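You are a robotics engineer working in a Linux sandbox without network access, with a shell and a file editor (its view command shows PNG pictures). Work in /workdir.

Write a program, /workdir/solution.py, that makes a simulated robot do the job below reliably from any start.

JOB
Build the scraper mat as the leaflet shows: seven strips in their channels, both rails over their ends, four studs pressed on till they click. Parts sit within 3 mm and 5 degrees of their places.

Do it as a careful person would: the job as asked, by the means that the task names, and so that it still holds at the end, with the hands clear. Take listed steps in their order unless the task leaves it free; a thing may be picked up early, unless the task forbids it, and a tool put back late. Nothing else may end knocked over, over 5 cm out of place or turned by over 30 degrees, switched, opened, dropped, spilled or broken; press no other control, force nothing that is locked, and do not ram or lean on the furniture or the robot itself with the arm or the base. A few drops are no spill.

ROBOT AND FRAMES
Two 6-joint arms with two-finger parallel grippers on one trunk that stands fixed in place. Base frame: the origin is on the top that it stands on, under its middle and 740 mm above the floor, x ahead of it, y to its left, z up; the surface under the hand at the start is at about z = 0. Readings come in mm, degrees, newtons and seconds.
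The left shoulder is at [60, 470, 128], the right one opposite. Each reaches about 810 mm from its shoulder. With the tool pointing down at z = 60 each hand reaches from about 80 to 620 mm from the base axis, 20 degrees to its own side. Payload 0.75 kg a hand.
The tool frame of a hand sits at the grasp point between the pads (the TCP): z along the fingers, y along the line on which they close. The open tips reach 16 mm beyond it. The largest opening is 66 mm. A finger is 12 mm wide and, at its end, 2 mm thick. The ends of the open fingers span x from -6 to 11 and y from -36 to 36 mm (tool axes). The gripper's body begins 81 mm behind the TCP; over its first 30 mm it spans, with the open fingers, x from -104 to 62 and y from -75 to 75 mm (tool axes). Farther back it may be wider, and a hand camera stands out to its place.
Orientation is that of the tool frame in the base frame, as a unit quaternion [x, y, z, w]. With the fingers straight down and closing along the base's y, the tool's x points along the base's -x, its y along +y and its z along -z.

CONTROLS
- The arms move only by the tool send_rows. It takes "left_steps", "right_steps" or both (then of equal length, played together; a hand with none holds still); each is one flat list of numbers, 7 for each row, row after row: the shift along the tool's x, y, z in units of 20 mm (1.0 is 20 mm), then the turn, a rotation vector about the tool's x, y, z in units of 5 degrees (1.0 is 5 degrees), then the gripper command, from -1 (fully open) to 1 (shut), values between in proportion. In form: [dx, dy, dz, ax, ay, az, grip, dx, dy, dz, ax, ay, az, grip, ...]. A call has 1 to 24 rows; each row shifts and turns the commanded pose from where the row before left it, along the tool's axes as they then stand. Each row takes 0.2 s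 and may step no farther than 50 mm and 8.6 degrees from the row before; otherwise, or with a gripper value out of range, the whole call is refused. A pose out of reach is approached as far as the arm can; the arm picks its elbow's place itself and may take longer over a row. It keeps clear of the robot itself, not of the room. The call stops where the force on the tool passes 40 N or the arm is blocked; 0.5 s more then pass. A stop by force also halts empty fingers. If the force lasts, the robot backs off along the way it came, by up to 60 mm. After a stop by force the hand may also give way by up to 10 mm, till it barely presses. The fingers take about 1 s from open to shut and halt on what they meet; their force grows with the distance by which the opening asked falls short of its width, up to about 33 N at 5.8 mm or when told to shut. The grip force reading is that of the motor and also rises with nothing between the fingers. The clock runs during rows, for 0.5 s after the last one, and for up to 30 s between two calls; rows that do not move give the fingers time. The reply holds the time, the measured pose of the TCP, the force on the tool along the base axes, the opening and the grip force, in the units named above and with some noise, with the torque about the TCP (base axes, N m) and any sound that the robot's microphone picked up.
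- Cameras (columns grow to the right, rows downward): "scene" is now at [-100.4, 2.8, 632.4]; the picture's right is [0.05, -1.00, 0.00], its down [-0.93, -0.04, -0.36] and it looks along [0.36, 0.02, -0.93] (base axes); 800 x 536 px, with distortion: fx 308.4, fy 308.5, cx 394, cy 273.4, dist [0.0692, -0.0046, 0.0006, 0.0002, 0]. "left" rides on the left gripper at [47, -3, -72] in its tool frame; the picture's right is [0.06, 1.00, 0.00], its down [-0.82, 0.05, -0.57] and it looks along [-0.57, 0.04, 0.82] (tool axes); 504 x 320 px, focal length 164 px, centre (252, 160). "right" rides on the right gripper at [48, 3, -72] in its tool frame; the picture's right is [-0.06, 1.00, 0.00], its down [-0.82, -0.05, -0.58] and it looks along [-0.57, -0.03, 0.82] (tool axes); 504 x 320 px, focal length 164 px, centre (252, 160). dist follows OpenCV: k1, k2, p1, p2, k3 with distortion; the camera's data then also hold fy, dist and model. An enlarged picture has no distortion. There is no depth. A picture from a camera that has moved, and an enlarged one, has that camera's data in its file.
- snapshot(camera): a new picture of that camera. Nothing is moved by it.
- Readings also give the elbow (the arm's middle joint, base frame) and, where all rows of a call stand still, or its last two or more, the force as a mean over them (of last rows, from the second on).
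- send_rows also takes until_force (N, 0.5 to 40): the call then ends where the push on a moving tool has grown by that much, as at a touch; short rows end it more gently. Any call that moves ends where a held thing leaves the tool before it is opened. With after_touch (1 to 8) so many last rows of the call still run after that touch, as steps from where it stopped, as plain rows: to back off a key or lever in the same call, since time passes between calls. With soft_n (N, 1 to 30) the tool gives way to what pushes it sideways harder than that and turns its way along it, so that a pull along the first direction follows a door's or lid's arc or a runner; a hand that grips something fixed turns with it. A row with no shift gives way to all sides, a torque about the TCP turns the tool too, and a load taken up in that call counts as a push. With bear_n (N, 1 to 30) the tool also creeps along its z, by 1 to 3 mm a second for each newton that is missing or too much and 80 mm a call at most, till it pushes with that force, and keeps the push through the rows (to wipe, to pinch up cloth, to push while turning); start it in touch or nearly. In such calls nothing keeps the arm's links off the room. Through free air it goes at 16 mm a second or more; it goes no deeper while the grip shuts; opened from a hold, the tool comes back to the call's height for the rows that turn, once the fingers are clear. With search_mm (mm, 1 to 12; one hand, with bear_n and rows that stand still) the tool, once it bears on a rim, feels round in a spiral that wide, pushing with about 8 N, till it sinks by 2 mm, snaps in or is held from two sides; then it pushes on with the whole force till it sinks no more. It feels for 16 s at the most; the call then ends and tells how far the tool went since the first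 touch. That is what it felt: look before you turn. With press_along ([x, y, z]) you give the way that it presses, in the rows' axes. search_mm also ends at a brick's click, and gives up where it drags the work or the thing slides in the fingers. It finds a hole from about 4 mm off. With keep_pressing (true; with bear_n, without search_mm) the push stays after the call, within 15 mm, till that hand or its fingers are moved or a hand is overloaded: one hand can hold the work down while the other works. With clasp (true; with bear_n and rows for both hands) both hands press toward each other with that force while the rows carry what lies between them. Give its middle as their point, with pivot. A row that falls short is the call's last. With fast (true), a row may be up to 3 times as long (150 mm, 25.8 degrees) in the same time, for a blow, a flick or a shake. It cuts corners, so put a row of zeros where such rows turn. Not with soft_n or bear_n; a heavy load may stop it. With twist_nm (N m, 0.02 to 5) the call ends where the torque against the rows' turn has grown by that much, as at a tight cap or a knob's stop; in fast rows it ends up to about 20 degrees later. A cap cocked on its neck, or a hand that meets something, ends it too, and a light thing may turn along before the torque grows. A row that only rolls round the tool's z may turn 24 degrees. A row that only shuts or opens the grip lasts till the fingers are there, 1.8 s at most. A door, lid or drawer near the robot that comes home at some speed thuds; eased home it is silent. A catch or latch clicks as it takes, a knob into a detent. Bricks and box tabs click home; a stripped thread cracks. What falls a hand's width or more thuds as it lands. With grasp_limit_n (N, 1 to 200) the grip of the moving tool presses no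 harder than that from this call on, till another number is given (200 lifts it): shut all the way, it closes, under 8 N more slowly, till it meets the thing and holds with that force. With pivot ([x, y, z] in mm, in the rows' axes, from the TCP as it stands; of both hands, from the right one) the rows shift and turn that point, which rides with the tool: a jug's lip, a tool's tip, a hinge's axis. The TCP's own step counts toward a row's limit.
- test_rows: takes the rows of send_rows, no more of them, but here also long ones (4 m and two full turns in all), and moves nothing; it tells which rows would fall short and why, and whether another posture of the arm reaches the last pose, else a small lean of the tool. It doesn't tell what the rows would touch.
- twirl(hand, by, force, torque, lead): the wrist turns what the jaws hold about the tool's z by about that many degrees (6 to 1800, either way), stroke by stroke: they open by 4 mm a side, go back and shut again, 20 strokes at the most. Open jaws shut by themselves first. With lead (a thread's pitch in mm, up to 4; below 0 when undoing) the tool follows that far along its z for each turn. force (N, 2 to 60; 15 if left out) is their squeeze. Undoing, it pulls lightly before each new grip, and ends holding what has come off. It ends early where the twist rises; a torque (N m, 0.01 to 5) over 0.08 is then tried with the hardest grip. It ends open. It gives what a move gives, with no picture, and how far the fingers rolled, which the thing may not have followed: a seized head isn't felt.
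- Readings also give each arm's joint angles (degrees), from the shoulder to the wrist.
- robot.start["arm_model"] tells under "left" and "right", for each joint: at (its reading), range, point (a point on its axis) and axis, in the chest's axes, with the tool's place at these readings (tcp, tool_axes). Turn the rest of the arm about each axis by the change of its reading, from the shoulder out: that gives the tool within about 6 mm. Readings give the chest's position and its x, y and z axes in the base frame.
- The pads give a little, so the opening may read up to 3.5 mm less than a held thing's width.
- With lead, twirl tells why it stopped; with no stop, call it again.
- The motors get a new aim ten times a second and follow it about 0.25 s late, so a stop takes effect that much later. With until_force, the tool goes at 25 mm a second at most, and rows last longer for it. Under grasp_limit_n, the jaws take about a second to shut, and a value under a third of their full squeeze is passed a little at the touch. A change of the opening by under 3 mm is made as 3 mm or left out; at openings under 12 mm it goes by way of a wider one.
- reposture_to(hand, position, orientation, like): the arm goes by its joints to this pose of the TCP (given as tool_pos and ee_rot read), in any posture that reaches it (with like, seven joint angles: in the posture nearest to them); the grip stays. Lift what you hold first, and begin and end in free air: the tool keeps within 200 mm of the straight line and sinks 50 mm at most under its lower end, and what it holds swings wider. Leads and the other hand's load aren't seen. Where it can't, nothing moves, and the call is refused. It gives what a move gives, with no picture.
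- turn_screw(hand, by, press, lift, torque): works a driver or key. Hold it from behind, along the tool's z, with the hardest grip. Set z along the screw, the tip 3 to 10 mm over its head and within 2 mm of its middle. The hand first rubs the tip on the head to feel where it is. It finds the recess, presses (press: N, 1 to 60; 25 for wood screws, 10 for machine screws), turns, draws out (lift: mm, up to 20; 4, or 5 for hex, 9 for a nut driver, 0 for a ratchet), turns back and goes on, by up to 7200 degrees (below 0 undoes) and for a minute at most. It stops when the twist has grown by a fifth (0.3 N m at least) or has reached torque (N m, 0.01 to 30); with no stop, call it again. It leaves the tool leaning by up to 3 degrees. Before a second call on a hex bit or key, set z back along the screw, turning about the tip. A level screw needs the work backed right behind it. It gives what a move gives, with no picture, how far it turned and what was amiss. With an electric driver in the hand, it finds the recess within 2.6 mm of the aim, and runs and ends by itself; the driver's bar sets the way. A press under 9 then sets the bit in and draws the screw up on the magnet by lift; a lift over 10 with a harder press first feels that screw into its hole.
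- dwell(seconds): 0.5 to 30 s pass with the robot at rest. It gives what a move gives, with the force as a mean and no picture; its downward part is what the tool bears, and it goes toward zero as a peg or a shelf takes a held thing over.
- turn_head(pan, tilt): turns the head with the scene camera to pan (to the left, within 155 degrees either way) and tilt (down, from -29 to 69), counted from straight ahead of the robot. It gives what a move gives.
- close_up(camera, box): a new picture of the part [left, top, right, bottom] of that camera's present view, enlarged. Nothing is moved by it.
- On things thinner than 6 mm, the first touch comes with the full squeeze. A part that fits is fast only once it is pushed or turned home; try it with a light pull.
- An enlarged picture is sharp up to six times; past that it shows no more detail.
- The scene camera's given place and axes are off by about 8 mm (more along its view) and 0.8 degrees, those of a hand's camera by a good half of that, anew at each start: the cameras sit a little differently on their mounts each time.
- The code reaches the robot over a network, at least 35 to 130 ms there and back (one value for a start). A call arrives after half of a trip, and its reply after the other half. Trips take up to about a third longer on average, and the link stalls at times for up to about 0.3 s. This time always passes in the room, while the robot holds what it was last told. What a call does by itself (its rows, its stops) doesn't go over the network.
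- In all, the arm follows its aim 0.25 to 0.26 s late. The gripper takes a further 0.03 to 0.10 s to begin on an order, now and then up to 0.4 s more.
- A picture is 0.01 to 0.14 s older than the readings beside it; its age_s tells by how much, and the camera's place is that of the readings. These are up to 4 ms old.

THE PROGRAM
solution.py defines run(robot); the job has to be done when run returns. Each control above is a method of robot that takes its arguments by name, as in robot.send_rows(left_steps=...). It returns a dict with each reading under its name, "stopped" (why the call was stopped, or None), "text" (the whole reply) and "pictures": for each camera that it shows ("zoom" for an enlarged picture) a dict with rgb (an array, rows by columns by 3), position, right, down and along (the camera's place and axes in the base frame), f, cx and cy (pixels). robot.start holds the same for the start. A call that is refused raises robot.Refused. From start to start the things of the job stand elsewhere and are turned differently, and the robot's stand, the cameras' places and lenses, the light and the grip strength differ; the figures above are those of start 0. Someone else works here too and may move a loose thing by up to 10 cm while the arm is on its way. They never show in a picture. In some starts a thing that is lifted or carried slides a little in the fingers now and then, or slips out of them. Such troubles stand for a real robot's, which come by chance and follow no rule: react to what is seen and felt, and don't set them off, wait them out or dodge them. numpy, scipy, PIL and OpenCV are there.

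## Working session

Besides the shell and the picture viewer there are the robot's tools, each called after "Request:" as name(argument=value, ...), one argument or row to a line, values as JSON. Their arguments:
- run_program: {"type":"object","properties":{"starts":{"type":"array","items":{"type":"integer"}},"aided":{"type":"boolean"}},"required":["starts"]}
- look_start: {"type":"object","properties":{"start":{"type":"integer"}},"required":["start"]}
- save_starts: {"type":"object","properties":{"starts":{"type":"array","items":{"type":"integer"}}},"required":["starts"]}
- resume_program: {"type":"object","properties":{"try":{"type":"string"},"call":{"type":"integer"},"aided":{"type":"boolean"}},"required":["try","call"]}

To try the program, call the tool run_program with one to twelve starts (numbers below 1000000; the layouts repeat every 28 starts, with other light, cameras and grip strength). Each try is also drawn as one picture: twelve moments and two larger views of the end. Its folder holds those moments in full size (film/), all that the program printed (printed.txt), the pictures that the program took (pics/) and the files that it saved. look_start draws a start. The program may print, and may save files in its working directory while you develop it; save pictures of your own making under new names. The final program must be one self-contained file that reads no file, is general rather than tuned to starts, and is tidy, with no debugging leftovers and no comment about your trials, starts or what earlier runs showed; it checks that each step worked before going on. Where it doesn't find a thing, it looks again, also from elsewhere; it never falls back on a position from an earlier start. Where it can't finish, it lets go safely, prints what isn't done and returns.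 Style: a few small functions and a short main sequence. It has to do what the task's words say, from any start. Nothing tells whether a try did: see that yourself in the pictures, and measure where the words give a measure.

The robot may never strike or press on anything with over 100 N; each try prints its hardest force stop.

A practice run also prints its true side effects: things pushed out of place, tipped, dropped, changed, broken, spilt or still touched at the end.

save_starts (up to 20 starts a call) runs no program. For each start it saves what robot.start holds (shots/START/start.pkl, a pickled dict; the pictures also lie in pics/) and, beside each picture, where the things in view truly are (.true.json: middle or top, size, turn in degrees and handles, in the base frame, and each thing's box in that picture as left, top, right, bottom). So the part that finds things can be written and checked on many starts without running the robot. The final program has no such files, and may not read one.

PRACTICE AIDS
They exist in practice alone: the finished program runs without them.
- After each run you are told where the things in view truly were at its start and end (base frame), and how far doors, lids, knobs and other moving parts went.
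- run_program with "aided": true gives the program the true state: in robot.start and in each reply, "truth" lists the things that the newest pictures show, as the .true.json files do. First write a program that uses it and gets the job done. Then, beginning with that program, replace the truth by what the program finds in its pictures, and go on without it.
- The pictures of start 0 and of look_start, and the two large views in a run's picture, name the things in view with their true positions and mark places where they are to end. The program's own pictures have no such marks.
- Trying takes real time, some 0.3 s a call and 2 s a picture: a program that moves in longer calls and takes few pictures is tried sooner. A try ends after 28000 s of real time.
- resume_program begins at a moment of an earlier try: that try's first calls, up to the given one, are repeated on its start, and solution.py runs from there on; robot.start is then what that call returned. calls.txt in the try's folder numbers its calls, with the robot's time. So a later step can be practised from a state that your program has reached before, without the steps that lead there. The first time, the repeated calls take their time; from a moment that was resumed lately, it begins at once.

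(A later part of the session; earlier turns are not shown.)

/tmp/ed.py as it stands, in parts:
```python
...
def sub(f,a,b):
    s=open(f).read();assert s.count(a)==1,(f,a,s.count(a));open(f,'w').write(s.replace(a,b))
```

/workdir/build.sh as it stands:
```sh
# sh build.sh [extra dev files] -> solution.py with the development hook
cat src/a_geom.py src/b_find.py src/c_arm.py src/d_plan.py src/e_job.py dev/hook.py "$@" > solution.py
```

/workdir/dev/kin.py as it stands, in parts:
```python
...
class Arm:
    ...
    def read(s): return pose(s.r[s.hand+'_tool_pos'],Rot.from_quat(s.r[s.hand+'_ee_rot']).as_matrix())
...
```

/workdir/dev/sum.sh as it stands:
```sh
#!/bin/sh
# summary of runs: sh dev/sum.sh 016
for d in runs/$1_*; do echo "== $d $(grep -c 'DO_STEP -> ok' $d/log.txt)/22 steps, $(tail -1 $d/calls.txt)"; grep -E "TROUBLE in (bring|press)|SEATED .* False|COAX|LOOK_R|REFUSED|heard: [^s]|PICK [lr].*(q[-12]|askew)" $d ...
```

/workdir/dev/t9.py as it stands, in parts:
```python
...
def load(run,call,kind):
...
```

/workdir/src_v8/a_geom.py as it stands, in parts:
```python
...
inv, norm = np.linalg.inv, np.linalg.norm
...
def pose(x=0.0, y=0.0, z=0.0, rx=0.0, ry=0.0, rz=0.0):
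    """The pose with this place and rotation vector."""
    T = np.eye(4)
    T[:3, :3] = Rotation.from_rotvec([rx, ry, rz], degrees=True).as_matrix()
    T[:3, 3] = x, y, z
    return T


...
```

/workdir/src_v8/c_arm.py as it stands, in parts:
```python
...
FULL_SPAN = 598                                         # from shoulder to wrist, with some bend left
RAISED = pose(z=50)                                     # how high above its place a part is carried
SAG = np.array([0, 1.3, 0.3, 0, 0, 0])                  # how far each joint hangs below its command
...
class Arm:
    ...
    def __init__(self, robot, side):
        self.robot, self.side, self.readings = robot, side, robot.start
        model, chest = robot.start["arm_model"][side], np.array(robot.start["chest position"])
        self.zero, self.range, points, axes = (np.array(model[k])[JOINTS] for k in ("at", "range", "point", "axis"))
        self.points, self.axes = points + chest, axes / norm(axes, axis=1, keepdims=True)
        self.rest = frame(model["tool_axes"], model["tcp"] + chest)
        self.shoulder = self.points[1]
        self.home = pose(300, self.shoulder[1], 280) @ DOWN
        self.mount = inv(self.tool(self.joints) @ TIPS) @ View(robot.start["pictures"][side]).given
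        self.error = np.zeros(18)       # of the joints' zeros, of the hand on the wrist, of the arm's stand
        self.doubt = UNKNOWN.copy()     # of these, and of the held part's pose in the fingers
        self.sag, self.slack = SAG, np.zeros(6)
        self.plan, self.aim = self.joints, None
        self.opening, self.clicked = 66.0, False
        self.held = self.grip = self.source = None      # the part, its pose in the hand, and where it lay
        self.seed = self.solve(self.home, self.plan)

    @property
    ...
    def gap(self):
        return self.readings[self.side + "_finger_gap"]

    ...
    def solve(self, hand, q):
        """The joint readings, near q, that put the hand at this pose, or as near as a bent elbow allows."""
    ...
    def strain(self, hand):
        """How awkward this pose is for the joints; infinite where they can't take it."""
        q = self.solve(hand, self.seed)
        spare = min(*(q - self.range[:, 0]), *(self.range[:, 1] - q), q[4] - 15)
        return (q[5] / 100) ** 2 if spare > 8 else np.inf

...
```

```bash
cd /workdir && cat > /tmp/e1.py <<'E'
exec(open('/tmp/ed.py').read())
f='src/c_arm.py'
sub(f,'''RAISED = pose(z=50) ''','''BENT = np.array([0.0, -20, 98, 0, 103, 0])              # the posture that the joints are solved from
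RAISED = pose(z=50) ''')
sub(f,'''        self.plan, self.aim = self.joints, None
''','''        self.plan, self.aim = BENT, None
''')
sub(f,'''        self.seed = self.solve(self.home, self.plan)
''','')
sub(f,'''self.solve(hand, self.seed)''','''self.solve(hand, BENT)''')
E
python3 /tmp/e1.py; grep -n "seed" src/*.py dev/hook.py; python3 - <<'E'
import pickle,glob,json,numpy as np
np.set_printoptions(precision=0,suppress=True,linewidth=200)
mx=[];
for f in sorted(glob.glob('runs/02[0-9]_start*/log.pkl')):
    L=pickle.load(open(f,'rb'));q=np.array([e['q'] for e in L]);mx.append((q.min(0),q.max(0)))
mx=np.array(mx);print(len(mx),mx[:,0].min(0),mx[:,1].max(0))
P=[]
for d in sorted(glob.glob('runs/0[12][0-9]_start*')):
    try: P.append([json.load(open(f'{d}/pics/000_{s}.json')) for s in('left','right')])
    except Exception as e: pass
print(len(P),P[0][0].keys())
k='position'
A=np.array([[p[0][k],p[1][k]] for p in P]);print(A.min(0),A.max(0));d=np.linalg.norm(A[:,0]-A[:,1],axis=1);print(np.sort(d)[:12]);print(A[np.argsort(d)[:3]].reshape(3,6))
E
```

```text
84 [ -46.  -26.   32.  -51.   18. -160.] [113.  53. 152.  37. 108. 146.]
141 dict_keys(['position', 'right', 'down', 'along', 'f', 'cx', 'cy', 'age_s'])
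[[ 235.  -17.  267.]
 [ 217. -472.  281.]] [[ 352.  638.  348.]
 [ 396. -115.  404.]]
[217. 223. 223. 233. 233. 238. 240. 243. 243. 244. 247. 247.]
[[ 296.   85.  280.  280. -132.  282.]
 [ 240.   43.  333.  257. -178.  356.]
 [ 240.   43.  333.  257. -178.  356.]]
```

```bash
cd /workdir && for d in runs/026_*; do echo -n "$d $(grep -c 'heard: snap' $d/log.txt); "; done; echo; sh dev/sum.sh 026 | grep -v "no arm reaches"
```

```text
runs/026_start317 4; runs/026_start336 4; runs/026_start337 4; runs/026_start339 4; runs/026_start345 0; runs/026_start346 4; runs/026_start347 4; runs/026_start350 4; runs/026_start356 4; runs/026_start357 4; runs/026_start362 4; runs/026_start363 4; 
== runs/026_start317 22/22 steps, 714 917.8 s send_rows
[170] SEATED brush False
[339] TROUBLE in bring stopped in row 9 (right hand): the held thing left the tool; the commanded pose is now the measured on
[345] SEATED rail False
[348] PICK left rail [257.8  12.   30.5   0.1  -0.6 -89.5] q0 askew cost 2.4 hold [ 0.   0.  -0.5  0.   0.   0. ] goal [247. 
[398] SEATED stud False
[567] SEATED stud False
[570] PICK right stud [ 472.2 -124.7   27.8   -3.9   33.1    0.5] q0 askew cost 8.1 hold [  0.    0.    0.7 -52.6   0.  172.1
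[588] TROUBLE in bring the hand's camera doesn't show what it should
[600] SEATED stud False
[603] PICK right stud [ 472.7 -125.    28.3   -2.2   32.4   -0.3] q0 askew cost 9.1 hold [  0.    0.    0.7 -52.6   0.  172.1
== runs/026_start336 22/22 steps, 542 699.8 s send_rows
[334] SEATED stud False
[404] SEATED stud False
== runs/026_start337 22/22 steps, 512 614.4 s send_rows
[158] SEATED brush False
== runs/026_start339 22/22 steps, 620 760.2 s send_rows
[52] SEATED green False
[149] TROUBLE in bring it is no longer there
[402] SEATED stud False
[471] SEATED stud False
== runs/026_start345 2/22 steps, 155 430.4 s close_up
[42] TROUBLE in bring stopped in row 5 (right hand): the held thing left the tool; the commanded pose is now the measured one
[48] SEATED green False
== runs/026_start346 22/22 steps, 611 729.9 s send_rows
[53] SEATED green False
[132] SEATED red False
[501] SEATED stud False
[503] PICK right stud [ 447.9  -56.2   28.2   41.7   21.2 -133.3] q0 askew cost 3.8 hold [  0.    0.   -0.4 -18.8   0.  179. 
== runs/026_start347 22/22 steps, 621 754.2 s send_rows
[48] TROUBLE in bring stopped in row 6 (right hand): the held thing left the tool; the commanded pose is now the measured one
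[54] SEATED green False
[76] SEATED green False
[162] SEATED red False
[465] SEATED stud False
== runs/026_start350 22/22 steps, 676 831.0 s send_rows
[65] SEATED green False
[105] TROUBLE in bring stopped in row 6 (left hand): the held thing left the tool; the commanded pose is now the measured one
[111] SEATED red False
[123] PICK left red [404.7 533.4  12.   -0.    0.   -0.8] q1  cost 5.5 hold [0. 0. 1. 0. 0. 0.] goal [473.7 526.4  10.8 -14.5
[141] SEATED red False
[145] PICK left red [482.1 538.2   8.6   0.7   0.1 -31.4] q0 askew cost 1.0 hold [0. 0. 1. 0. 0. 0.] goal [335.7 131.5   5.  
[147] TROUBLE in bring the hand's camera doesn't show what it should
[151] SEATED red False
[154] PICK left red [482.1 538.2   8.6   0.7   0.1 -31.4] q0 askew cost 1.0 hold [0. 0. 1. 0. 0. 0.] goal [335.7 131.5   5.  
[203] SEATED red False
[524] SEATED stud False
== runs/026_start356 22/22 steps, 576 688.1 s send_rows
[53] SEATED green False
[423] SEATED stud False
== runs/026_start357 22/22 steps, 718 895.3 s send_rows
[58] SEATED green False
[310] SEATED rail False
[311] COAX_RAIL [108.7   0.   18.   -1.9   1.3  90.1] [444.9 -84.8  12. ]
[410] TROUBLE in bring it doesn't go over the pins
[422] SEATED rail False
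[500] SEATED rail False
[501] COAX_RAIL [-108.4    0.3   19.2    1.7   -1.7   89.9] [223.6 183.3  12. ]
[576] SEATED stud False
== runs/026_start362 22/22 steps, 573 697.3 s send_rows
[164] SEATED brush False
[370] SEATED stud False
== runs/026_start363 22/22 steps, 578 752.5 s send_rows
[174] SEATED brush False
[375] SEATED stud False
[439] SEATED stud False
```

```bash
cd /workdir && awk -F'[][]' '$2>=478 && $2<=503' runs/026_start346/log.txt | grep -v "refit \(leaflet\|bed\)" | cut -c1-175 | head -70
```

```text
[479]   learn r 200 match 0.88 0.84 295 shift [ 2.6  0.4 -5.2] [0.48 0.16 0.67] [-0.  0.  0.  0. -0. -0.]
[479]   learn r 1 match 0.89 0.85 272 shift [ 0.4  0.3 -1. ] [0.14 0.15 0.07] [-0.  0.  0.  0. -0. -0.]
[479]   learn r 100 match 1.00 1.00 23 shift [0. 0. 0.] [-0. -0.  0.] [-0.5 -0.3 -0.3 -0.   0.1  0. ]
[479]   learn r 100 match 1.00 1.00 9 shift [ 0.  -0.2  0.8] [-0.12 -0.07  0.01] [-0.  -0.2  0.5 -0.1  0.2  0. ]
[479] SIGHT -> [ 106.8 -136.2   67.7    0.3    0.5   30.8] grip [ -1.7  -0.1  -4.8  -3.2  12.1 -29.9]
[479] THREAD_ON
[480]   r 6 at [450.2 -50.2  43.6] off [ 0.5 -0.3  1.6] [ 0.2 -0.4  0.8] dq [-0.07 -0.39  0.46  0.07 -0.45 -0.88] F [3.7 4.  5.9] gap 18.6 32.6 t 555.1
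[481]   r 1 at [450.7 -51.1  41.1] off [ 1.  -1.3 -1. ] [-0.1 -0.2 -0.2] dq [-0.07 -0.09  0.36 -0.23 -0.35  0.12] F [-15.4 -16.3  -1.8] gap 18.6 33.6 t 555.8
[481] SIGHT
[483]   learn r 200 match 0.97 0.98 111 shift [-0.1  0.7 -0.1] [-0.05 -0.03  0.04] [-0. -0.  0.  0. -0. -0.]
[483]   learn r 1 match 0.97 0.98 111 shift [ 0.   0.1 -0.1] [-0.04  0.   -0.02] [-0. -0. -0.  0. -0. -0.]
[483]   learn r 100 match 1.00 1.00 25 shift [-0. -0.  0.] [-0. -0.  0.] [-0.2 -0.1 -0.3 -0.1  0.1  0. ]
[483]   learn r 100 match 0.00 0.00 0 shift [0. 0. 0.] [ 0. -0.  0.] [ 0. -0. -0.  0. -0.  0.]
[483] SIGHT -> [ 108.8 -138.6   35.6   -0.3   -0.1   29.9] grip [ -2.   -0.1  -5.   -3.2  12.2 -29.9]
[484]   r 1 at [449.8 -48.7  37.6] off [-0.   1.   2.3] [-0.   0.3 -0.2] dq [ 0.02  0.23 -0.88  0.12  0.82  0.29] F [2.6 4.2 5.2] gap 18.6 33.1 t 556.8
[485]   r 1 at [450.6 -50.4  33.9] off [ 0.8 -0.7 -1.4] [-0.2 -0.   0.3] dq [-0.08  0.23 -0.18 -0.08  0.12 -0.41] F [17.  18.1  0.1] gap 18.6 32.6 t 557.6
[486]   r 1 at [449.5 -50.1  33.4] off [-0.3 -0.4 -2. ] [-0.2  0.1 -0.1] dq [ 0.02  0.13  0.12 -0.08 -0.08  0.09] F [15.3 15.  -2.3] gap 18.6 32.9 t 558.3
[487]   r 1 at [449.4 -49.8  34.4] off [-0.4 -0.  -0.9] [-0.   0.1 -0.2] dq [ 0.02  0.03  0.12  0.02 -0.08  0.19] F [ 2.3  1.9 -6.2] gap 18.6 32.9 t 559.1
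[488]   r 1 at [449.8 -49.3  36. ] off [0.  0.4 0.7] [ 0.1 -0.  -0.2] dq [ 0.02 -0.07  0.02  0.02 -0.08  0.19] F [-0.7  0.7 -6.9] gap 18.6 33.1 t 559.8
[488] SIGHT
[490]   learn r 200 match 0.98 0.98 101 shift [-0.5  0.9  0.3] [0.02 0.   0.01] [ 0.  0. -0.  0. -0. -0.]
[490]   learn r 1 match 0.98 0.97 103 shift [-0.1  0.1  0. ] [-0.03 -0.   -0.02] [ 0.  0. -0.  0. -0. -0.]
[490]   learn r 100 match 1.00 1.00 25 shift [-0. -0.  0.] [-0. -0.  0.] [ 0.   0.  -0.2 -0.   0.1  0. ]
[490]   learn r 100 match 0.00 0.00 0 shift [0. 0. 0.] [-0.  0. -0.] [-0.  0.  0.  0.  0. -0.]
[490] SIGHT -> [ 107.4 -136.5   30.8    0.1   -0.    29.8] grip [ -2.   -0.1  -5.2  -3.2  12.2 -29.9]
[491]   r 1 at [450.  -50.   36.6] off [ 0.2 -0.2  1.1] [ 0.2 -0.1 -0.1] dq [-0.05 -0.23  0.23  0.06 -0.18  0.06] F [ 2.1  3.3 -5.7] gap 18.6 32.9 t 560.9
[492]   r 1 at [450.  -49.5  36.7] off [0.3 0.3 1.2] [ 0.  -0.3  0.3] dq [ 0.05 -0.13  0.03 -0.14 -0.08 -0.24] F [-14.  -15.4  -1.2] gap 18.6 33.2 t 561.6
[493]   r 1 at [450.3 -49.6  34.3] off [ 0.5  0.1 -1.2] [0.1 0.4 0. ] dq [-0.15  0.37 -0.47  0.36  0.32 -0.24] F [-16.1 -17.2  -2.2] gap 18.6 33.3 t 562.4
[494]   r 1 at [450.1 -48.8  34.8] off [ 0.3  0.9 -0.7] [-0.1  0.1  0. ] dq [ 0.05  0.37 -0.57 -0.04  0.32  0.06] F [ 3.7  2.9 -5.2] gap 18.6 33.2 t 563.3
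[495]   r 1 at [449.3 -48.6  34.7] off [-0.4  1.1 -0.8] [-0.2  0.1  0. ] dq [ 0.15  0.37 -0.57 -0.14  0.42  0.16] F [14.8 16.5 -3.3] gap 18.6 33.2 t 564.1
[496]   r 3 at [448.7 -50.4  31. ] off [-1.  -0.7  1.5] [ 0.1 -0.1 -0.2] dq [ 0.05 -0.54  0.73 -0.06 -0.38  0.21] F [17.9 18.8 -0.2] gap 18.6 33.4 t 565.4
[497]   r 3 at [449.2 -51.   27.1] off [-0.5 -1.3  3.6] [ 0.2 -0.2 -0. ] dq [-0.05 -0.77  0.78  0.02 -0.29 -0.04] F [2.8 4.4 9. ] gap 18.6 32.5 t 566.5
[497] THREAD_ON -> [ 107.5 -139.3   21.6    0.2   -0.2   30. ]
[498]   r 1 at [448.6 -52.7  24.8] off [-0.6 -1.7 -2.2] [-0.1  0.2 -0.1] dq [-0.1 -0.1  0.6  0.1 -0.3  0. ] F [11.  11.  -1.5] gap 28.6 0.1 t 567.8
[499]   r 7 at [446.5 -58.   77. ] off [ 0.1 -1.6  2.7] [ 0.3 -0.4  0.1] dq [-0.08 -0.83  1.04 -0.08 -0.71 -0.17] F [-1.  -0.8 -7.1] gap 28.6 0.2 t 569.7
[500]   r 22 at [ 301.4 -469.7  281.1] off [1.4 0.4 1.1] [-0.1 -0.3 -0.1] dq [ 0.14  0.13 -0.33 -0.08 -0.05  0.27] F [ 1.5  1.4 -8.4] gap 28.6 0.1 t 575.0
[501]   refit stud match 0.29 0.09 moved [-0.54 -0.87 -0.    0.   -0.   -0.  ] at [449.  -51.4  21.    0.   -0.   -0.5]
[501]   refit stud match 0.69 0.58 moved [ 0.22 -4.76  0.19 -1.41 -0.07 -0.24] at [449.7 -55.3  21.2  -1.4  -0.1  -0.7]
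[501] SEATED stud False
[501] BRING stud 1
[502]   refit stud match 1.00 1.00 moved [-0.11 -0.1  -0.    0.    0.    0.  ] at [ 572.5 -164.4    0.    -0.    -0.     2.3]
[503]   recognise stud [468. -60.   0.] -> 3.1 1.00 stud [ 447.9  -56.2   28.2   41.7   21.2 -133.3] q0 askew
[503] PICK right stud [ 447.9  -56.2   28.2   41.7   21.2 -133.3] q0 askew cost 3.8 hold [  0.    0.   -0.4 -18.8   0.  179. ] goal [449.5 -50.5  21.    0.   -0.   29.5]
```

```bash
cd /workdir && sh build.sh && python3 dev/t8.py 9 2>&1 | cut -c1-200 && rm -rf src_v8 && cp -r src src_v8
```

```text
9 26s greR12s:2 redL:0 redR:1 bruL:0 bruL:5@130,0 +R:0 greL:0 greR:0 raiL24:9 raiR:3 stuR:6@130,0 +L:1 stuR24:7 stuR24:4 stud:NONE
```

Request:
run_program(
  starts=[345,366,368,369,371,373,376,379,381,383,387,389],
)

```text
start 345: the program ran to its end; ended at 865 s after 720 calls; force stops 0; side effects: none; picture: runs/028_start345/film.png
truly, at the start (base frame, mm): grey felt strip middle [317.0, -251.0, 11.0], turned -87.0 degrees; black brush strip middle [355.0, 180.0, 11.0], turned -88.0 degrees; red felt strip middle [379.0, 309.0, 11.0], turned -87.0 degrees; green felt strip middle [168.0, -318.0, 11.0], turned -90.0 degrees; red felt strip middle [331.0, -184.0, 11.0], turned -91.0 degrees; black brush strip middle [359.0, 376.0, 11.0], turned -84.0 degrees; grey felt strip middle [335.0, 244.0, 11.0], turned -88.0 degrees; locking rail middle [332.0, 491.0, 4.0], turned 23.0 degrees; locking rail middle [470.0, -427.0, 4.0], turned -39.0 degrees; yellow press stud middle [40.0, -89.0, 6.0], turned -104.0 degrees; yellow press stud middle [613.0, -207.0, 6.0], turned 170.0 degrees; yellow press stud middle [604.0, -262.0, 6.0], turned 102.0 degrees; yellow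 press stud middle [135.0, -270.0, 6.0], turned -160.0 degrees; rubber mat bed middle [345.0, 0.0, 14.0], turned -90.0 degrees; leaflet middle [592.0, 51.0, 133.0], turned -91.0 degrees
truly, at the end (base frame, mm): grey felt strip middle [343.0, -108.0, 16.0], turned -89.0 degrees; black brush strip middle [343.0, -72.0, 16.0], turned 91.0 degrees; red felt strip middle [342.0, 36.0, 16.0], turned -89.0 degrees; green felt strip middle [343.0, 0.0, 16.0], turned 90.0 degrees; red felt strip middle [342.0, -36.0, 16.0], turned -89.0 degrees; black brush strip middle [342.0, 72.0, 16.0], turned -89.0 degrees; grey felt strip middle [341.0, 108.0, 16.0], turned -89.0 degrees; locking rail middle [450.0, 1.0, 16.0], turned 91.0 degrees; locking rail middle [234.0, 0.0, 16.0], turned 90.0 degrees; yellow press stud middle [449.0, 139.0, 26.0], turned 161.0 degrees; yellow press stud middle [236.0, -139.0, 26.0], turned -7.0 degrees; yellow press stud middle [233.0, 137.0, 26.0], turned 124.0 degrees; yellow press stud middle [452.0, -137.0, 26.0], turned -74.0 degrees
stud: it doesn't go over the pins
The mat is built.

start 366: the program ran to its end; ended at 725 s after 557 calls; force stops 0; side effects: none; picture: runs/028_start366/film.png
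truly, at the start (base frame, mm): grey felt strip middle [311.0, -154.0, 11.0], turned -96.0 degrees; black brush strip middle [337.0, 301.0, 11.0], turned -92.0 degrees; red felt strip middle [443.0, 417.0, 11.0], turned -91.0 degrees; green felt strip middle [343.0, -212.0, 11.0], turned -88.0 degrees; red felt strip middle [323.0, -83.0, 11.0], turned -89.0 degrees; black brush strip middle [320.0, 505.0, 11.0], turned -89.0 degrees; grey felt strip middle [259.0, 353.0, 11.0], turned -91.0 degrees; locking rail middle [364.0, 601.0, 4.0], turned -14.0 degrees; locking rail middle [379.0, -330.0, 4.0], turned 178.0 degrees; yellow press stud middle [358.0, -269.0, 6.0], turned -121.0 degrees; yellow press stud middle [537.0, -198.0, 6.0], turned 10.0 degrees; yellow press stud middle [461.0, -160.0, 6.0], turned 55.0 degrees; yellow press stud middle [164.0, -159.0, 6.0], turned 114.0 degrees; rubber mat bed middle [345.0, 100.0, 14.0], turned -90.0 degrees; leaflet middle [595.0, 123.0, 133.0], turned -91.0 degrees
truly, at the end (base frame, mm): grey felt strip middle [345.0, -7.0, 16.0], turned -90.0 degrees; black brush strip middle [345.0, 30.0, 16.0], turned -90.0 degrees; red felt strip middle [345.0, 138.0, 16.0], turned -90.0 degrees; green felt strip middle [345.0, 102.0, 16.0], turned 90.0 degrees; red felt strip middle [345.0, 66.0, 16.0], turned 90.0 degrees; black brush strip middle [345.0, 174.0, 16.0], turned -90.0 degrees; grey felt strip middle [345.0, 210.0, 16.0], turned -90.0 degrees; locking rail middle [453.0, 102.0, 16.0], turned -90.0 degrees; locking rail middle [237.0, 102.0, 16.0], turned -90.0 degrees; yellow press stud middle [237.0, 240.0, 26.0], turned -26.0 degrees; yellow press stud middle [453.0, -36.0, 26.0], turned 25.0 degrees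; yellow press stud middle [237.0, -36.0, 26.0], turned 111.0 degrees; yellow press stud middle [453.0, 240.0, 26.0], turned 173.0 degrees
green: it is no longer there
The mat is built.

start 368: the program ran to its end; ended at 732 s after 593 calls; force stops 0; side effects: none; picture: runs/028_start368/film.png
truly, at the start (base frame, mm): grey felt strip middle [365.0, -111.0, 11.0], turned -85.0 degrees; black brush strip middle [315.0, 291.0, 11.0], turned -88.0 degrees; red felt strip middle [340.0, 410.0, 11.0], turned -90.0 degrees; green felt strip middle [339.0, -220.0, 11.0], turned -84.0 degrees; red felt strip middle [122.0, -172.0, 11.0], turned 37.0 degrees; black brush strip middle [349.0, 472.0, 11.0], turned -88.0 degrees; grey felt strip middle [334.0, 355.0, 11.0], turned -96.0 degrees; locking rail middle [374.0, 595.0, 4.0], turned -31.0 degrees; locking rail middle [416.0, -297.0, 4.0], turned 2.0 degrees; yellow press stud middle [127.0, 50.0, 6.0], turned -147.0 degrees; yellow press stud middle [605.0, -134.0, 6.0], turned -41.0 degrees; yellow press stud middle [485.0, -181.0, 6.0], turned -4.0 degrees; yellow press stud middle [307.0, -428.0, 6.0], turned 159.0 degrees; rubber mat bed middle [345.0, 100.0, 14.0], turned -90.0 degrees; leaflet middle [608.0, 214.0, 133.0], turned -85.0 degrees
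truly, at the end (base frame, mm): grey felt strip middle [345.0, -7.0, 16.0], turned -90.0 degrees; black brush strip middle [345.0, 29.0, 16.0], turned -90.0 degrees; red felt strip middle [345.0, 137.0, 16.0], turned -90.0 degrees; green felt strip middle [346.0, 101.0, 16.0], turned 90.0 degrees; red felt strip middle [345.0, 65.0, 16.0], turned 90.0 degrees; black brush strip middle [345.0, 173.0, 16.0], turned -90.0 degrees; grey felt strip middle [345.0, 209.0, 16.0], turned -90.0 degrees; locking rail middle [454.0, 100.0, 16.0], turned -90.0 degrees; locking rail middle [238.0, 101.0, 16.0], turned 90.0 degrees; yellow press stud middle [454.0, 239.0, 26.0], turned -177.0 degrees; yellow press stud middle [238.0, -37.0, 26.0], turned -9.0 degrees; yellow press stud middle [238.0, 239.0, 26.0], turned -31.0 degrees; yellow press stud middle [454.0, -37.0, 26.0], turned -142.0 degrees
The mat is built.

start 369: the program ran to its end; ended at 707 s after 611 calls; force stops 1, the hardest at 40 N; side effects: none; picture: runs/028_start369/film.png
truly, at the start (base frame, mm): grey felt strip middle [167.0, -145.0, 11.0], turned 92.0 degrees; black brush strip middle [349.0, 300.0, 11.0], turned -89.0 degrees; red felt strip middle [358.0, 452.0, 11.0], turned -94.0 degrees; green felt strip middle [449.0, -178.0, 11.0], turned -111.0 degrees; red felt strip middle [186.0, -89.0, 11.0], turned 93.0 degrees; black brush strip middle [330.0, 534.0, 11.0], turned -79.0 degrees; grey felt strip middle [408.0, 359.0, 11.0], turned -85.0 degrees; locking rail middle [437.0, 655.0, 4.0], turned 0.0 degrees; locking rail middle [364.0, -335.0, 4.0], turned 1.0 degrees; yellow press stud middle [329.0, -271.0, 6.0], turned -33.0 degrees; yellow press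 stud middle [184.0, 27.0, 6.0], turned -146.0 degrees; yellow press stud middle [269.0, -284.0, 6.0], turned 15.0 degrees; yellow press stud middle [500.0, -262.0, 6.0], turned -105.0 degrees; rubber mat bed middle [345.0, 100.0, 14.0], turned -90.0 degrees; leaflet middle [605.0, 103.0, 133.0], turned -91.0 degrees
truly, at the end (base frame, mm): grey felt strip middle [344.0, -7.0, 16.0], turned 90.0 degrees; black brush strip middle [344.0, 30.0, 16.0], turned -90.0 degrees; red felt strip middle [344.0, 137.0, 16.0], turned -90.0 degrees; green felt strip middle [345.0, 101.0, 16.0], turned 90.0 degrees; red felt strip middle [344.0, 66.0, 16.0], turned 90.0 degrees; black brush strip middle [344.0, 174.0, 16.0], turned -90.0 degrees; grey felt strip middle [344.0, 210.0, 16.0], turned -90.0 degrees; locking rail middle [452.0, 101.0, 16.0], turned -90.0 degrees; locking rail middle [236.0, 101.0, 16.0], turned 90.0 degrees; yellow press stud middle [236.0, -37.0, 26.0], turned 26.0 degrees; yellow press stud middle [452.0, 240.0, 26.0], turned -141.0 degrees; yellow press stud middle [452.0, -36.0, 26.0], turned 19.0 degrees; yellow press stud middle [236.0, 239.0, 26.0], turned -137.0 degrees
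stud: stopped in row 3 (right hand): the force on the tool passed its limit at 40 N (the readings are from after the stop); the commanded pose is now the measured one
The mat is built.

start 371: the program ran to its end; ended at 731 s after 577 calls; force stops 0; side effects: none; picture: runs/028_start371/film.png
truly, at the start (base frame, mm): grey felt strip middle [322.0, -149.0, 11.0], turned -93.0 degrees; black brush strip middle [301.0, 285.0, 11.0], turned -87.0 degrees; red felt strip middle [357.0, 415.0, 11.0], turned -89.0 degrees; green felt strip middle [486.0, -200.0, 11.0], turned 179.0 degrees; red felt strip middle [340.0, -100.0, 11.0], turned -90.0 degrees; black brush strip middle [383.0, 474.0, 11.0], turned -97.0 degrees; grey felt strip middle [457.0, 360.0, 11.0], turned -84.0 degrees; locking rail middle [299.0, 585.0, 4.0], turned -14.0 degrees; locking rail middle [432.0, -437.0, 4.0], turned -28.0 degrees; yellow press stud middle [246.0, -210.0, 6.0], turned -14.0 degrees; yellow press stud middle [152.0, -11.0, 6.0], turned 83.0 degrees; yellow press stud middle [166.0, -212.0, 6.0], turned -6.0 degrees; yellow press stud middle [320.0, -215.0, 6.0], turned 13.0 degrees; rubber mat bed middle [345.0, 100.0, 14.0], turned -90.0 degrees; leaflet middle [622.0, 87.0, 133.0], turned -89.0 degrees
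truly, at the end (base frame, mm): grey felt strip middle [345.0, -9.0, 16.0], turned -89.0 degrees; black brush strip middle [345.0, 28.0, 16.0], turned -89.0 degrees; red felt strip middle [344.0, 135.0, 16.0], turned -89.0 degrees; green felt strip middle [345.0, 99.0, 16.0], turned -89.0 degrees; red felt strip middle [346.0, 64.0, 16.0], turned 91.0 degrees; black brush strip middle [344.0, 172.0, 16.0], turned -89.0 degrees; grey felt strip middle [343.0, 208.0, 16.0], turned -90.0 degrees; locking rail middle [453.0, 101.0, 16.0], turned -89.0 degrees; locking rail middle [237.0, 99.0, 16.0], turned 91.0 degrees; yellow press stud middle [235.0, 237.0, 26.0], turned 42.0 degrees; yellow press stud middle [451.0, 239.0, 26.0], turned 90.0 degrees; yellow press stud middle [454.0, -37.0, 26.0], turned 3.0 degrees; yellow press stud middle [238.0, -39.0, 26.0], turned 44.0 degrees
The mat is built.

start 373: the program ran to its end; ended at 874 s after 693 calls; force stops 1, the hardest at 40 N; side effects: none; picture: runs/028_start373/film.png
truly, at the start (base frame, mm): grey felt strip middle [317.0, -251.0, 11.0], turned -87.0 degrees; black brush strip middle [355.0, 180.0, 11.0], turned -88.0 degrees; red felt strip middle [379.0, 309.0, 11.0], turned -87.0 degrees; green felt strip middle [168.0, -318.0, 11.0], turned -90.0 degrees; red felt strip middle [331.0, -184.0, 11.0], turned -91.0 degrees; black brush strip middle [359.0, 376.0, 11.0], turned -84.0 degrees; grey felt strip middle [335.0, 244.0, 11.0], turned -88.0 degrees; locking rail middle [332.0, 491.0, 4.0], turned 23.0 degrees; locking rail middle [470.0, -427.0, 4.0], turned -39.0 degrees; yellow press stud middle [40.0, -89.0, 6.0], turned -104.0 degrees; yellow press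 stud middle [613.0, -207.0, 6.0], turned 170.0 degrees; yellow press stud middle [604.0, -262.0, 6.0], turned 102.0 degrees; yellow press stud middle [135.0, -270.0, 6.0], turned -160.0 degrees
truly, at the end (base frame, mm): grey felt strip middle [344.0, -109.0, 16.0], turned -90.0 degrees; black brush strip middle [344.0, -73.0, 16.0], turned 90.0 degrees; red felt strip middle [346.0, 35.0, 16.0], turned -90.0 degrees; green felt strip middle [346.0, -2.0, 16.0], turned 90.0 degrees; red felt strip middle [344.0, -37.0, 16.0], turned -90.0 degrees; black brush strip middle [345.0, 71.0, 16.0], turned -90.0 degrees; grey felt strip middle [345.0, 107.0, 16.0], turned -90.0 degrees; locking rail middle [453.0, -2.0, 16.0], turned 90.0 degrees; locking rail middle [237.0, -1.0, 16.0], turned 90.0 degrees; yellow press stud middle [452.0, -140.0, 26.0], turned 108.0 degrees; yellow press stud middle [236.0, -139.0, 26.0], turned -4.0 degrees; yellow press stud middle [237.0, 137.0, 26.0], turned 133.0 degrees; yellow press stud middle [453.0, 136.0, 26.0], turned -128.0 degrees
red: it is no longer there
stud: stopped in row 3 (right hand): the force on the tool passed its limit at 40 N (the readings are from after the stop); the commanded pose is now the measured one
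The mat is built.

start 376: the program ran to its end; ended at 758 s after 616 calls; force stops 0; side effects: none; picture: runs/028_start376/film.png
truly, at the start (base frame, mm): grey felt strip middle [322.0, -166.0, 11.0], turned -92.0 degrees; black brush strip middle [336.0, 291.0, 11.0], turned -91.0 degrees; red felt strip middle [316.0, 406.0, 11.0], turned 92.0 degrees; green felt strip middle [340.0, -210.0, 11.0], turned -90.0 degrees; red felt strip middle [336.0, -101.0, 11.0], turned -96.0 degrees; black brush strip middle [432.0, 463.0, 11.0], turned -84.0 degrees; grey felt strip middle [359.0, 340.0, 11.0], turned -90.0 degrees; locking rail middle [378.0, 550.0, 4.0], turned -6.0 degrees; locking rail middle [179.0, -274.0, 4.0], turned -173.0 degrees; yellow press stud middle [301.0, -355.0, 6.0], turned -105.0 degrees; yellow press stud middle [380.0, -294.0, 6.0], turned 69.0 degrees; yellow press stud middle [318.0, -419.0, 6.0], turned -74.0 degrees; yellow press stud middle [228.0, -428.0, 6.0], turned -104.0 degrees; rubber mat bed middle [345.0, 100.0, 14.0], turned -90.0 degrees; leaflet middle [618.0, 114.0, 133.0], turned -91.0 degrees
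truly, at the end (base frame, mm): grey felt strip middle [344.0, -8.0, 16.0], turned -90.0 degrees; black brush strip middle [344.0, 28.0, 16.0], turned -90.0 degrees; red felt strip middle [344.0, 136.0, 16.0], turned 90.0 degrees; green felt strip middle [346.0, 101.0, 16.0], turned 90.0 degrees; red felt strip middle [344.0, 65.0, 16.0], turned 90.0 degrees; black brush strip middle [345.0, 173.0, 16.0], turned -90.0 degrees; grey felt strip middle [345.0, 209.0, 16.0], turned -90.0 degrees; locking rail middle [453.0, 101.0, 16.0], turned -90.0 degrees; locking rail middle [237.0, 101.0, 16.0], turned -90.0 degrees; yellow press stud middle [453.0, -37.0, 26.0], turned -72.0 degrees; yellow press stud middle [237.0, 239.0, 26.0], turned 39.0 degrees; yellow press stud middle [453.0, 239.0, 26.0], turned -77.0 degrees; yellow press stud middle [237.0, -37.0, 26.0], turned -73.0 degrees
green: it is no longer there
The mat is built.

start 379: the program ran to its end; ended at 763 s after 619 calls; force stops 0; side effects: none; picture: runs/028_start379/film.png
truly, at the start (base frame, mm): grey felt strip middle [301.0, -154.0, 11.0], turned -87.0 degrees; black brush strip middle [338.0, 304.0, 11.0], turned -92.0 degrees; red felt strip middle [352.0, 419.0, 11.0], turned -92.0 degrees; green felt strip middle [419.0, -239.0, 11.0], turned 101.0 degrees; red felt strip middle [333.0, -94.0, 11.0], turned 85.0 degrees; black brush strip middle [327.0, 591.0, 11.0], turned 89.0 degrees; grey felt strip middle [320.0, 361.0, 11.0], turned -96.0 degrees; locking rail middle [322.0, 502.0, 4.0], turned -11.0 degrees; locking rail middle [460.0, -352.0, 4.0], turned -2.0 degrees; yellow press stud middle [275.0, -344.0, 6.0], turned 136.0 degrees; yellow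 press stud middle [149.0, -207.0, 6.0], turned -143.0 degrees; yellow press stud middle [460.0, -162.0, 6.0], turned -52.0 degrees; yellow press stud middle [195.0, -227.0, 6.0], turned -94.0 degrees; rubber mat bed middle [345.0, 100.0, 14.0], turned -90.0 degrees; leaflet middle [621.0, 118.0, 133.0], turned -88.0 degrees
truly, at the end (base frame, mm): grey felt strip middle [344.0, -5.0, 16.0], turned -90.0 degrees; black brush strip middle [344.0, 31.0, 16.0], turned -90.0 degrees; red felt strip middle [345.0, 139.0, 16.0], turned -90.0 degrees; green felt strip middle [345.0, 103.0, 16.0], turned -90.0 degrees; red felt strip middle [345.0, 67.0, 16.0], turned -90.0 degrees; black brush strip middle [344.0, 175.0, 16.0], turned 90.0 degrees; grey felt strip middle [344.0, 212.0, 16.0], turned -90.0 degrees; locking rail middle [453.0, 103.0, 16.0], turned -90.0 degrees; locking rail middle [236.0, 103.0, 16.0], turned 90.0 degrees; yellow press stud middle [452.0, 241.0, 26.0], turned 106.0 degrees; yellow press stud middle [237.0, -35.0, 26.0], turned -144.0 degrees; yellow press stud middle [236.0, 241.0, 26.0], turned -83.0 degrees; yellow press stud middle [453.0, -35.0, 26.0], turned -95.0 degrees
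The mat is built.

start 381: the program ran to its end; ended at 769 s after 603 calls; force stops 0; side effects: none; picture: runs/028_start381/film.png
truly, at the start (base frame, mm): grey felt strip middle [383.0, -162.0, 11.0], turned -95.0 degrees; black brush strip middle [366.0, 290.0, 11.0], turned -88.0 degrees; red felt strip middle [364.0, 408.0, 11.0], turned -94.0 degrees; green felt strip middle [380.0, -217.0, 11.0], turned -88.0 degrees; red felt strip middle [264.0, -100.0, 11.0], turned -88.0 degrees; black brush strip middle [389.0, 473.0, 11.0], turned -86.0 degrees; grey felt strip middle [394.0, 348.0, 11.0], turned -88.0 degrees; locking rail middle [399.0, 562.0, 4.0], turned -15.0 degrees; locking rail middle [366.0, -458.0, 4.0], turned 6.0 degrees; yellow press stud middle [229.0, -285.0, 6.0], turned 122.0 degrees; yellow press stud middle [166.0, -304.0, 6.0], turned 163.0 degrees; yellow press stud middle [156.0, -255.0, 6.0], turned -68.0 degrees; yellow press stud middle [96.0, -70.0, 6.0], turned -112.0 degrees; rubber mat bed middle [345.0, 100.0, 14.0], turned -90.0 degrees; leaflet middle [617.0, 89.0, 133.0], turned -90.0 degrees
truly, at the end (base frame, mm): grey felt strip middle [345.0, -8.0, 16.0], turned -90.0 degrees; black brush strip middle [345.0, 29.0, 16.0], turned -90.0 degrees; red felt strip middle [347.0, 137.0, 16.0], turned -90.0 degrees; green felt strip middle [347.0, 101.0, 16.0], turned 90.0 degrees; red felt strip middle [346.0, 65.0, 16.0], turned 90.0 degrees; black brush strip middle [346.0, 173.0, 16.0], turned -90.0 degrees; grey felt strip middle [346.0, 209.0, 16.0], turned -90.0 degrees; locking rail middle [455.0, 100.0, 16.0], turned -90.0 degrees; locking rail middle [238.0, 102.0, 16.0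], turned 90.0 degrees; yellow press stud middle [454.0, -38.0, 26.0], turned 160.0 degrees; yellow press stud middle [238.0, -37.0, 26.0], turned 158.0 degrees; yellow press stud middle [239.0, 239.0, 26.0], turned 2.0 degrees; yellow press stud middle [455.0, 238.0, 26.0], turned -140.0 degrees
brush: stopped in row 5 (left hand): the held thing left the tool; the commanded pose is now the measured one
The mat is built.

start 383: the program ran to its end; ended at 769 s after 645 calls; force stops 0; side effects: none; picture: runs/028_start383/film.png
truly, at the start (base frame, mm): grey felt strip middle [515.0, -323.0, 11.0], turned -85.0 degrees; black brush strip middle [356.0, 277.0, 11.0], turned -89.0 degrees; red felt strip middle [365.0, 519.0, 11.0], turned 92.0 degrees; green felt strip middle [306.0, -548.0, 11.0], turned -120.0 degrees; red felt strip middle [362.0, -193.0, 11.0], turned -96.0 degrees; black brush strip middle [260.0, 337.0, 11.0], turned -90.0 degrees; grey felt strip middle [338.0, 204.0, 11.0], turned -92.0 degrees; locking rail middle [391.0, 413.0, 4.0], turned -2.0 degrees; locking rail middle [377.0, -417.0, 4.0], turned 1.0 degrees; yellow press stud middle [380.0, -264.0, 6.0], turned -72.0 degrees; yellow press stud middle [148.0, -174.0, 6.0], turned 51.0 degrees; yellow press stud middle [576.0, -179.0, 6.0], turned -90.0 degrees; yellow press stud middle [182.0, -120.0, 6.0], turned 134.0 degrees; rubber mat bed middle [345.0, 0.0, 14.0], turned -90.0 degrees
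truly, at the end (base frame, mm): grey felt strip middle [344.0, -108.0, 16.0], turned -90.0 degrees; black brush strip middle [344.0, -73.0, 16.0], turned 90.0 degrees; red felt strip middle [345.0, 36.0, 16.0], turned 90.0 degrees; green felt strip middle [345.0, -1.0, 16.0], turned -90.0 degrees; red felt strip middle [344.0, -37.0, 16.0], turned -90.0 degrees; black brush strip middle [344.0, 72.0, 16.0], turned -90.0 degrees; grey felt strip middle [344.0, 108.0, 16.0], turned -90.0 degrees; locking rail middle [236.0, 0.0, 16.0], turned -90.0 degrees; locking rail middle [452.0, 0.0, 16.0], turned 90.0 degrees; yellow press stud middle [237.0, 138.0, 26.0], turned -66.0 degrees; yellow press stud middle [453.0, -139.0, 26.0], turned 83.0 degrees; yellow press stud middle [237.0, -138.0, 26.0], turned 88.0 degrees; yellow press stud middle [453.0, 137.0, 26.0], turned 165.0 degrees
rail: it doesn't go over the pins
rail: stopped in row 9 (right hand): the held thing left the tool; the commanded pose is now the measured one
The mat is built.

start 387: the program ran to its end; ended at 814 s after 644 calls; force stops 0; side effects: none; picture: runs/028_start387/film.png
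truly, at the start (base frame, mm): grey felt strip middle [340.0, -155.0, 11.0], turned -90.0 degrees; black brush strip middle [236.0, 306.0, 11.0], turned -94.0 degrees; red felt strip middle [328.0, 397.0, 11.0], turned 92.0 degrees; green felt strip middle [609.0, -272.0, 11.0], turned -36.0 degrees; red felt strip middle [382.0, -96.0, 11.0], turned -83.0 degrees; black brush strip middle [408.0, 467.0, 11.0], turned -78.0 degrees; grey felt strip middle [340.0, 355.0, 11.0], turned -90.0 degrees; locking rail middle [409.0, 626.0, 4.0], turned 32.0 degrees; locking rail middle [108.0, -169.0, 4.0], turned -92.0 degrees; yellow press stud middle [187.0, -26.0, 6.0], turned 30.0 degrees; yellow press stud middle [361.0, -223.0, 6.0], turned 129.0 degrees; yellow press stud middle [329.0, -381.0, 6.0], turned 159.0 degrees; yellow press stud middle [353.0, -296.0, 6.0], turned 65.0 degrees; rubber mat bed middle [345.0, 100.0, 14.0], turned -90.0 degrees; leaflet middle [602.0, 163.0, 133.0], turned -88.0 degrees
truly, at the end (base frame, mm): grey felt strip middle [345.0, -7.0, 16.0], turned -90.0 degrees; black brush strip middle [345.0, 29.0, 16.0], turned -90.0 degrees; red felt strip middle [346.0, 138.0, 16.0], turned 90.0 degrees; green felt strip middle [347.0, 101.0, 16.0], turned 90.0 degrees; red felt strip middle [345.0, 66.0, 16.0], turned 90.0 degrees; black brush strip middle [346.0, 174.0, 16.0], turned -90.0 degrees; grey felt strip middle [346.0, 210.0, 16.0], turned -90.0 degrees; locking rail middle [454.0, 101.0, 16.0], turned -90.0 degrees; locking rail middle [237.0, 102.0, 16.0], turned -90.0 degrees; yellow press stud middle [454.0, 239.0, 26.0], turned 63.0 degrees; yellow press stud middle [238.0, -37.0, 26.0], turned 160.0 degrees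; yellow press stud middle [454.0, -37.0, 26.0], turned 104.0 degrees; yellow press stud middle [238.0, 239.0, 26.0], turned 150.0 degrees
red: stopped in row 5 (left hand): the held thing left the tool; the commanded pose is now the measured one
The mat is built.

start 389: the program ran to its end; ended at 695 s after 583 calls; force stops 0; side effects: none; picture: runs/028_start389/film.png
truly, at the start (base frame, mm): grey felt strip middle [330.0, -240.0, 11.0], turned -90.0 degrees; black brush strip middle [307.0, 188.0, 11.0], turned -88.0 degrees; red felt strip middle [246.0, 302.0, 11.0], turned 89.0 degrees; green felt strip middle [349.0, -324.0, 11.0], turned 87.0 degrees; red felt strip middle [341.0, -191.0, 11.0], turned -93.0 degrees; black brush strip middle [443.0, 374.0, 11.0], turned -92.0 degrees; grey felt strip middle [328.0, 249.0, 11.0], turned -94.0 degrees; locking rail middle [313.0, 477.0, 4.0], turned -15.0 degrees; locking rail middle [483.0, -413.0, 4.0], turned -8.0 degrees; yellow press stud middle [182.0, -320.0, 6.0], turned 115.0 degrees; yellow press stud middle [503.0, -136.0, 6.0], turned 92.0 degrees; yellow press stud middle [555.0, -270.0, 6.0], turned -93.0 degrees; yellow press stud middle [620.0, -290.0, 6.0], turned -135.0 degrees; rubber mat bed middle [345.0, 0.0, 14.0], turned -90.0 degrees; leaflet middle [629.0, 0.0, 133.0], turned -90.0 degrees
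truly, at the end (base frame, mm): grey felt strip middle [344.0, -107.0, 16.0], turned -90.0 degrees; black brush strip middle [344.0, -70.0, 16.0], turned 90.0 degrees; red felt strip middle [346.0, 38.0, 16.0], turned 90.0 degrees; green felt strip middle [346.0, 1.0, 16.0], turned 90.0 degrees; red felt strip middle [344.0, -35.0, 16.0], turned -90.0 degrees; black brush strip middle [344.0, 73.0, 16.0], turned -90.0 degrees; grey felt strip middle [344.0, 110.0, 16.0], turned -90.0 degrees; locking rail middle [237.0, 1.0, 16.0], turned -90.0 degrees; locking rail middle [453.0, 1.0, 16.0], turned 90.0 degrees; yellow press stud middle [453.0, 139.0, 26.0], turned 176.0 degrees; yellow press stud middle [453.0, -137.0, 26.0], turned 31.0 degrees; yellow press stud middle [237.0, 139.0, 26.0], turned -92.0 degrees; yellow press stud middle [237.0, -137.0, 26.0], turned 46.0 degrees
The mat is built.
```

```bash
cd /workdir; for d in runs/028_*; do echo -n "$d $(grep -c 'heard: snap' $d/log.txt); "; done; echo; sh dev/sum.sh 028 | grep -v "SEATED"
```

```text
runs/028_start345 4; runs/028_start366 4; runs/028_start368 4; runs/028_start369 4; runs/028_start371 4; runs/028_start373 4; runs/028_start376 4; runs/028_start379 4; runs/028_start381 4; runs/028_start383 4; runs/028_start387 4; runs/028_start389 4; 
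== runs/028_start345 22/22 steps, 720 864.7 s send_rows
[459] TROUBLE in bring it doesn't go over the pins
[508] PICK left stud [447.6 119.2  30.1 -39.7  15.  128.6] q0 askew cost 2.0 hold [  0.    0.   -0.4   9.4   9.4 -89.6] goal 
== runs/028_start366 22/22 steps, 557 724.6 s send_rows
[58] TROUBLE in bring it is no longer there
== runs/028_start368 22/22 steps, 593 732.2 s send_rows
== runs/028_start369 22/22 steps, 611 706.6 s send_rows
[524] TROUBLE in press stopped in row 3 (right hand): the force on the tool passed its limit at 40 N (the readings are from a
== runs/028_start371 22/22 steps, 577 730.7 s send_rows
== runs/028_start373 22/22 steps, 693 874.0 s send_rows
[100] TROUBLE in bring it is no longer there
[355] COAX_RAIL [108.4  -1.5  19.    0.   -0.5 -88.3] [ 457.5 -130.8   12. ]
[623] TROUBLE in press stopped in row 3 (right hand): the force on the tool passed its limit at 40 N (the readings are from a
== runs/028_start376 22/22 steps, 616 757.7 s send_rows
[60] TROUBLE in bring it is no longer there
== runs/028_start379 22/22 steps, 619 762.6 s send_rows
== runs/028_start381 22/22 steps, 603 768.7 s send_rows
[179] TROUBLE in bring stopped in row 5 (left hand): the held thing left the tool; the commanded pose is now the measured one
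== runs/028_start383 22/22 steps, 645 768.5 s send_rows
[356] TROUBLE in bring it doesn't go over the pins
[378] TROUBLE in bring stopped in row 9 (right hand): the held thing left the tool; the commanded pose is now the measured on
== runs/028_start387 22/22 steps, 644 814.1 s send_rows
[143] TROUBLE in bring stopped in row 5 (left hand): the held thing left the tool; the commanded pose is now the measured one
[547] PICK right stud [ 455.3  -50.4   29.2   49.1   11.8 -165.5] q0 askew cost 3.3 hold [  0.    0.   -0.4  -6.3 -10.9 -59.8
== runs/028_start389 22/22 steps, 583 694.9 s send_rows
```

```bash
cd /workdir && cat > dev/t27.py <<'E'
import glob,re,numpy as np,sys
np.set_printoptions(precision=1,suppress=True,linewidth=220)
def vec(s): return np.array([float(x) for x in re.findall(r'-?\d+\.?\d*(?:e[-+]\d+)?',s)])
rows=[]
for f in sorted(sum((glob.glob(f'runs/{p}_start*/log.txt') for p in sys.argv[1:] or ['02[0-9]']),[])):
    L=open(f).read().split('\n');kind=None
    for i,l in enumerate(L):
        if ' PICK ' in l and '->' not in l: kind=l.split()[3];side=l.split()[2];hold=vec(l.split('hold')[1].split('goal')[0])
        if 'THREAD_ON ->' in l and kind=='stud':
            p=vec(l.split('->')[1]);pin=np.sign(p[:2])*(108,138)
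            mv=[x for x in L[i-3:i+5] if re.match(r'\[\d+\]   [lr] \d+ at',x)]
            at=[vec(x.split(' at ')[1].split('off')[0]) for x in mv];F=[vec(x.split(' F ')[1].split('gap')[0]) for x in mv];gap=[float(x.split('gap')[1].split()[0]) for x in mv]
            k=[j for j,g in enumerate(gap) if g>24][0]
            res=[x for x in L[i:i+14] if 'SEATED' in x or 'DO_STEP ->' in x]
            ok=not res or 'False' not in res[0]
            g=vec([x for x in L[:i] if 'SIGHT ->' in x][-1].split('grip')[1])
            lean=np.hypot(*g[3:5])
            rows.append((ok,f[5:17],l.split()[0],side[0],np.sign(p[:2]),p[:2]-pin,p[2],round(lean),g[:3],at[k]-at[k-1],F[k-1][2],gap[k-1]))
print(len(rows),sum(not r[0] for r in rows))
for r in rows:
    if not r[0]: print(*r[1:])
ok=[r for r in rows if r[0]]
print('ok: off',np.percentile([np.linalg.norm(r[5]) for r in ok],[50,90,99]),'z',np.percentile([r[6] for r in ok],[1,10,50,90,99]),'Fz',np.percentile([r[10] for r in ok],[10,50,90]),'gripz',np.percentile([r[8][2] for r in ok],[1,10,50,90]))
for lo,hi in((0,6),(6,18),(18,29),(29,50)):
    s=[r for r in rows if lo<=r[7]<hi];print('lean',lo,hi,len(s),sum(not r[0] for r in s))
for x in(1,-1):
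  for y in(1,-1):
    s=[r for r in rows if r[4][0]==x and r[4][1]==y];print('pin',x,y,len(s),sum(not r[0] for r in s))
E
python3 dev/t27.py
```

```text
384 14
020_start171 [516] r [ 1. -1.] [0.8 1.2] 22.5 24 [-2.5 -0.  -5.4] [-1.  -1.2 -1.4] 9.0 18.6
020_start180 [553] r [ 1. -1.] [ 0.8 -0.6] 22.5 12 [-0.  -0.1 -5. ] [-0.7 -0.2 -1.6] 15.2 19.1
022_start233 [510] r [ 1. -1.] [-0.2  0.8] 20.2 13 [-2.3 -0.  -5.7] [0.1 0.4 0.1] 8.9 18.6
022_start238 [507] r [ 1. -1.] [ 0.7 -0.5] 20.9 11 [ 1.4 -0.  -5.6] [-0.6  1.   1.6] 7.2 18.7
023_start256 [568] r [ 1. -1.] [-0.8  0.5] 20.6 12 [-0.8 -0.  -4.7] [-0.3  0.2  0. ] 10.8 18.4
023_start267 [551] r [ 1. -1.] [-1.2 -0.4] 21.2 12 [-1.1 -0.1 -6.2] [-1.  -1.6 -3.3] 12.1 18.8
024_start300 [579] r [ 1. -1.] [-1.8 -1.6] 20.6 15 [-2.  -0.1 -7.6] [-1.5 -0.2 -1.6] 9.3 18.9
025_start308 [608] r [-1. -1.] [-0.1 -0.8] 21.6 13 [-1.4  0.1 -4. ] [-0.6 -1.1 -2.6] 12.4 18.6
025_start316 [609] r [-1. -1.] [-1.5 -0.3] 19.8 0 [-0.3  0.  -5.1] [-2.1 -0.7  0.1] 8.9 18.8
025_start320 [576] r [ 1. -1.] [ 0.  -0.4] 21.6 12 [-0.9 -0.1 -4.8] [-2.  -1.1 -1.8] 10.5 19.0
026_start317 [562] r [ 1. -1.] [ 2.4 -0.1] 22.3 16 [ 1.2 -0.2 -4.2] [-0.8 -1.  -0.5] 11.9 18.5
026_start346 [497] r [ 1. -1.] [-0.5 -1.3] 21.6 13 [-2.  -0.1 -5.2] [-0.6 -1.7 -2.3] 9.0 18.6
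028_start345 [502] l [1. 1.] [ 1.3 -1.4] 21.9 40 [-1.5  0.  -5.1] [ 0.4  0.3 -1.1] 8.4 18.4
028_start387 [541] r [ 1. -1.] [-0.3 -0.3] 22.1 12 [-1.2 -0.1 -4.1] [-0.2 -0.6 -1.1] 8.9 18.9
ok: off [0.9 1.8 2.4] z [17.7 18.5 20.1 21.9 22.9] Fz [ 4.8  6.5 11.7] gripz [-8.1 -6.3 -4.6 -3.4]
lean 0 6 185 1
lean 6 18 102 11
lean 18 29 71 1
lean 29 50 25 1
pin 1 1 94 1
pin 1 -1 103 11
pin -1 1 93 0
pin -1 -1 94 2
```

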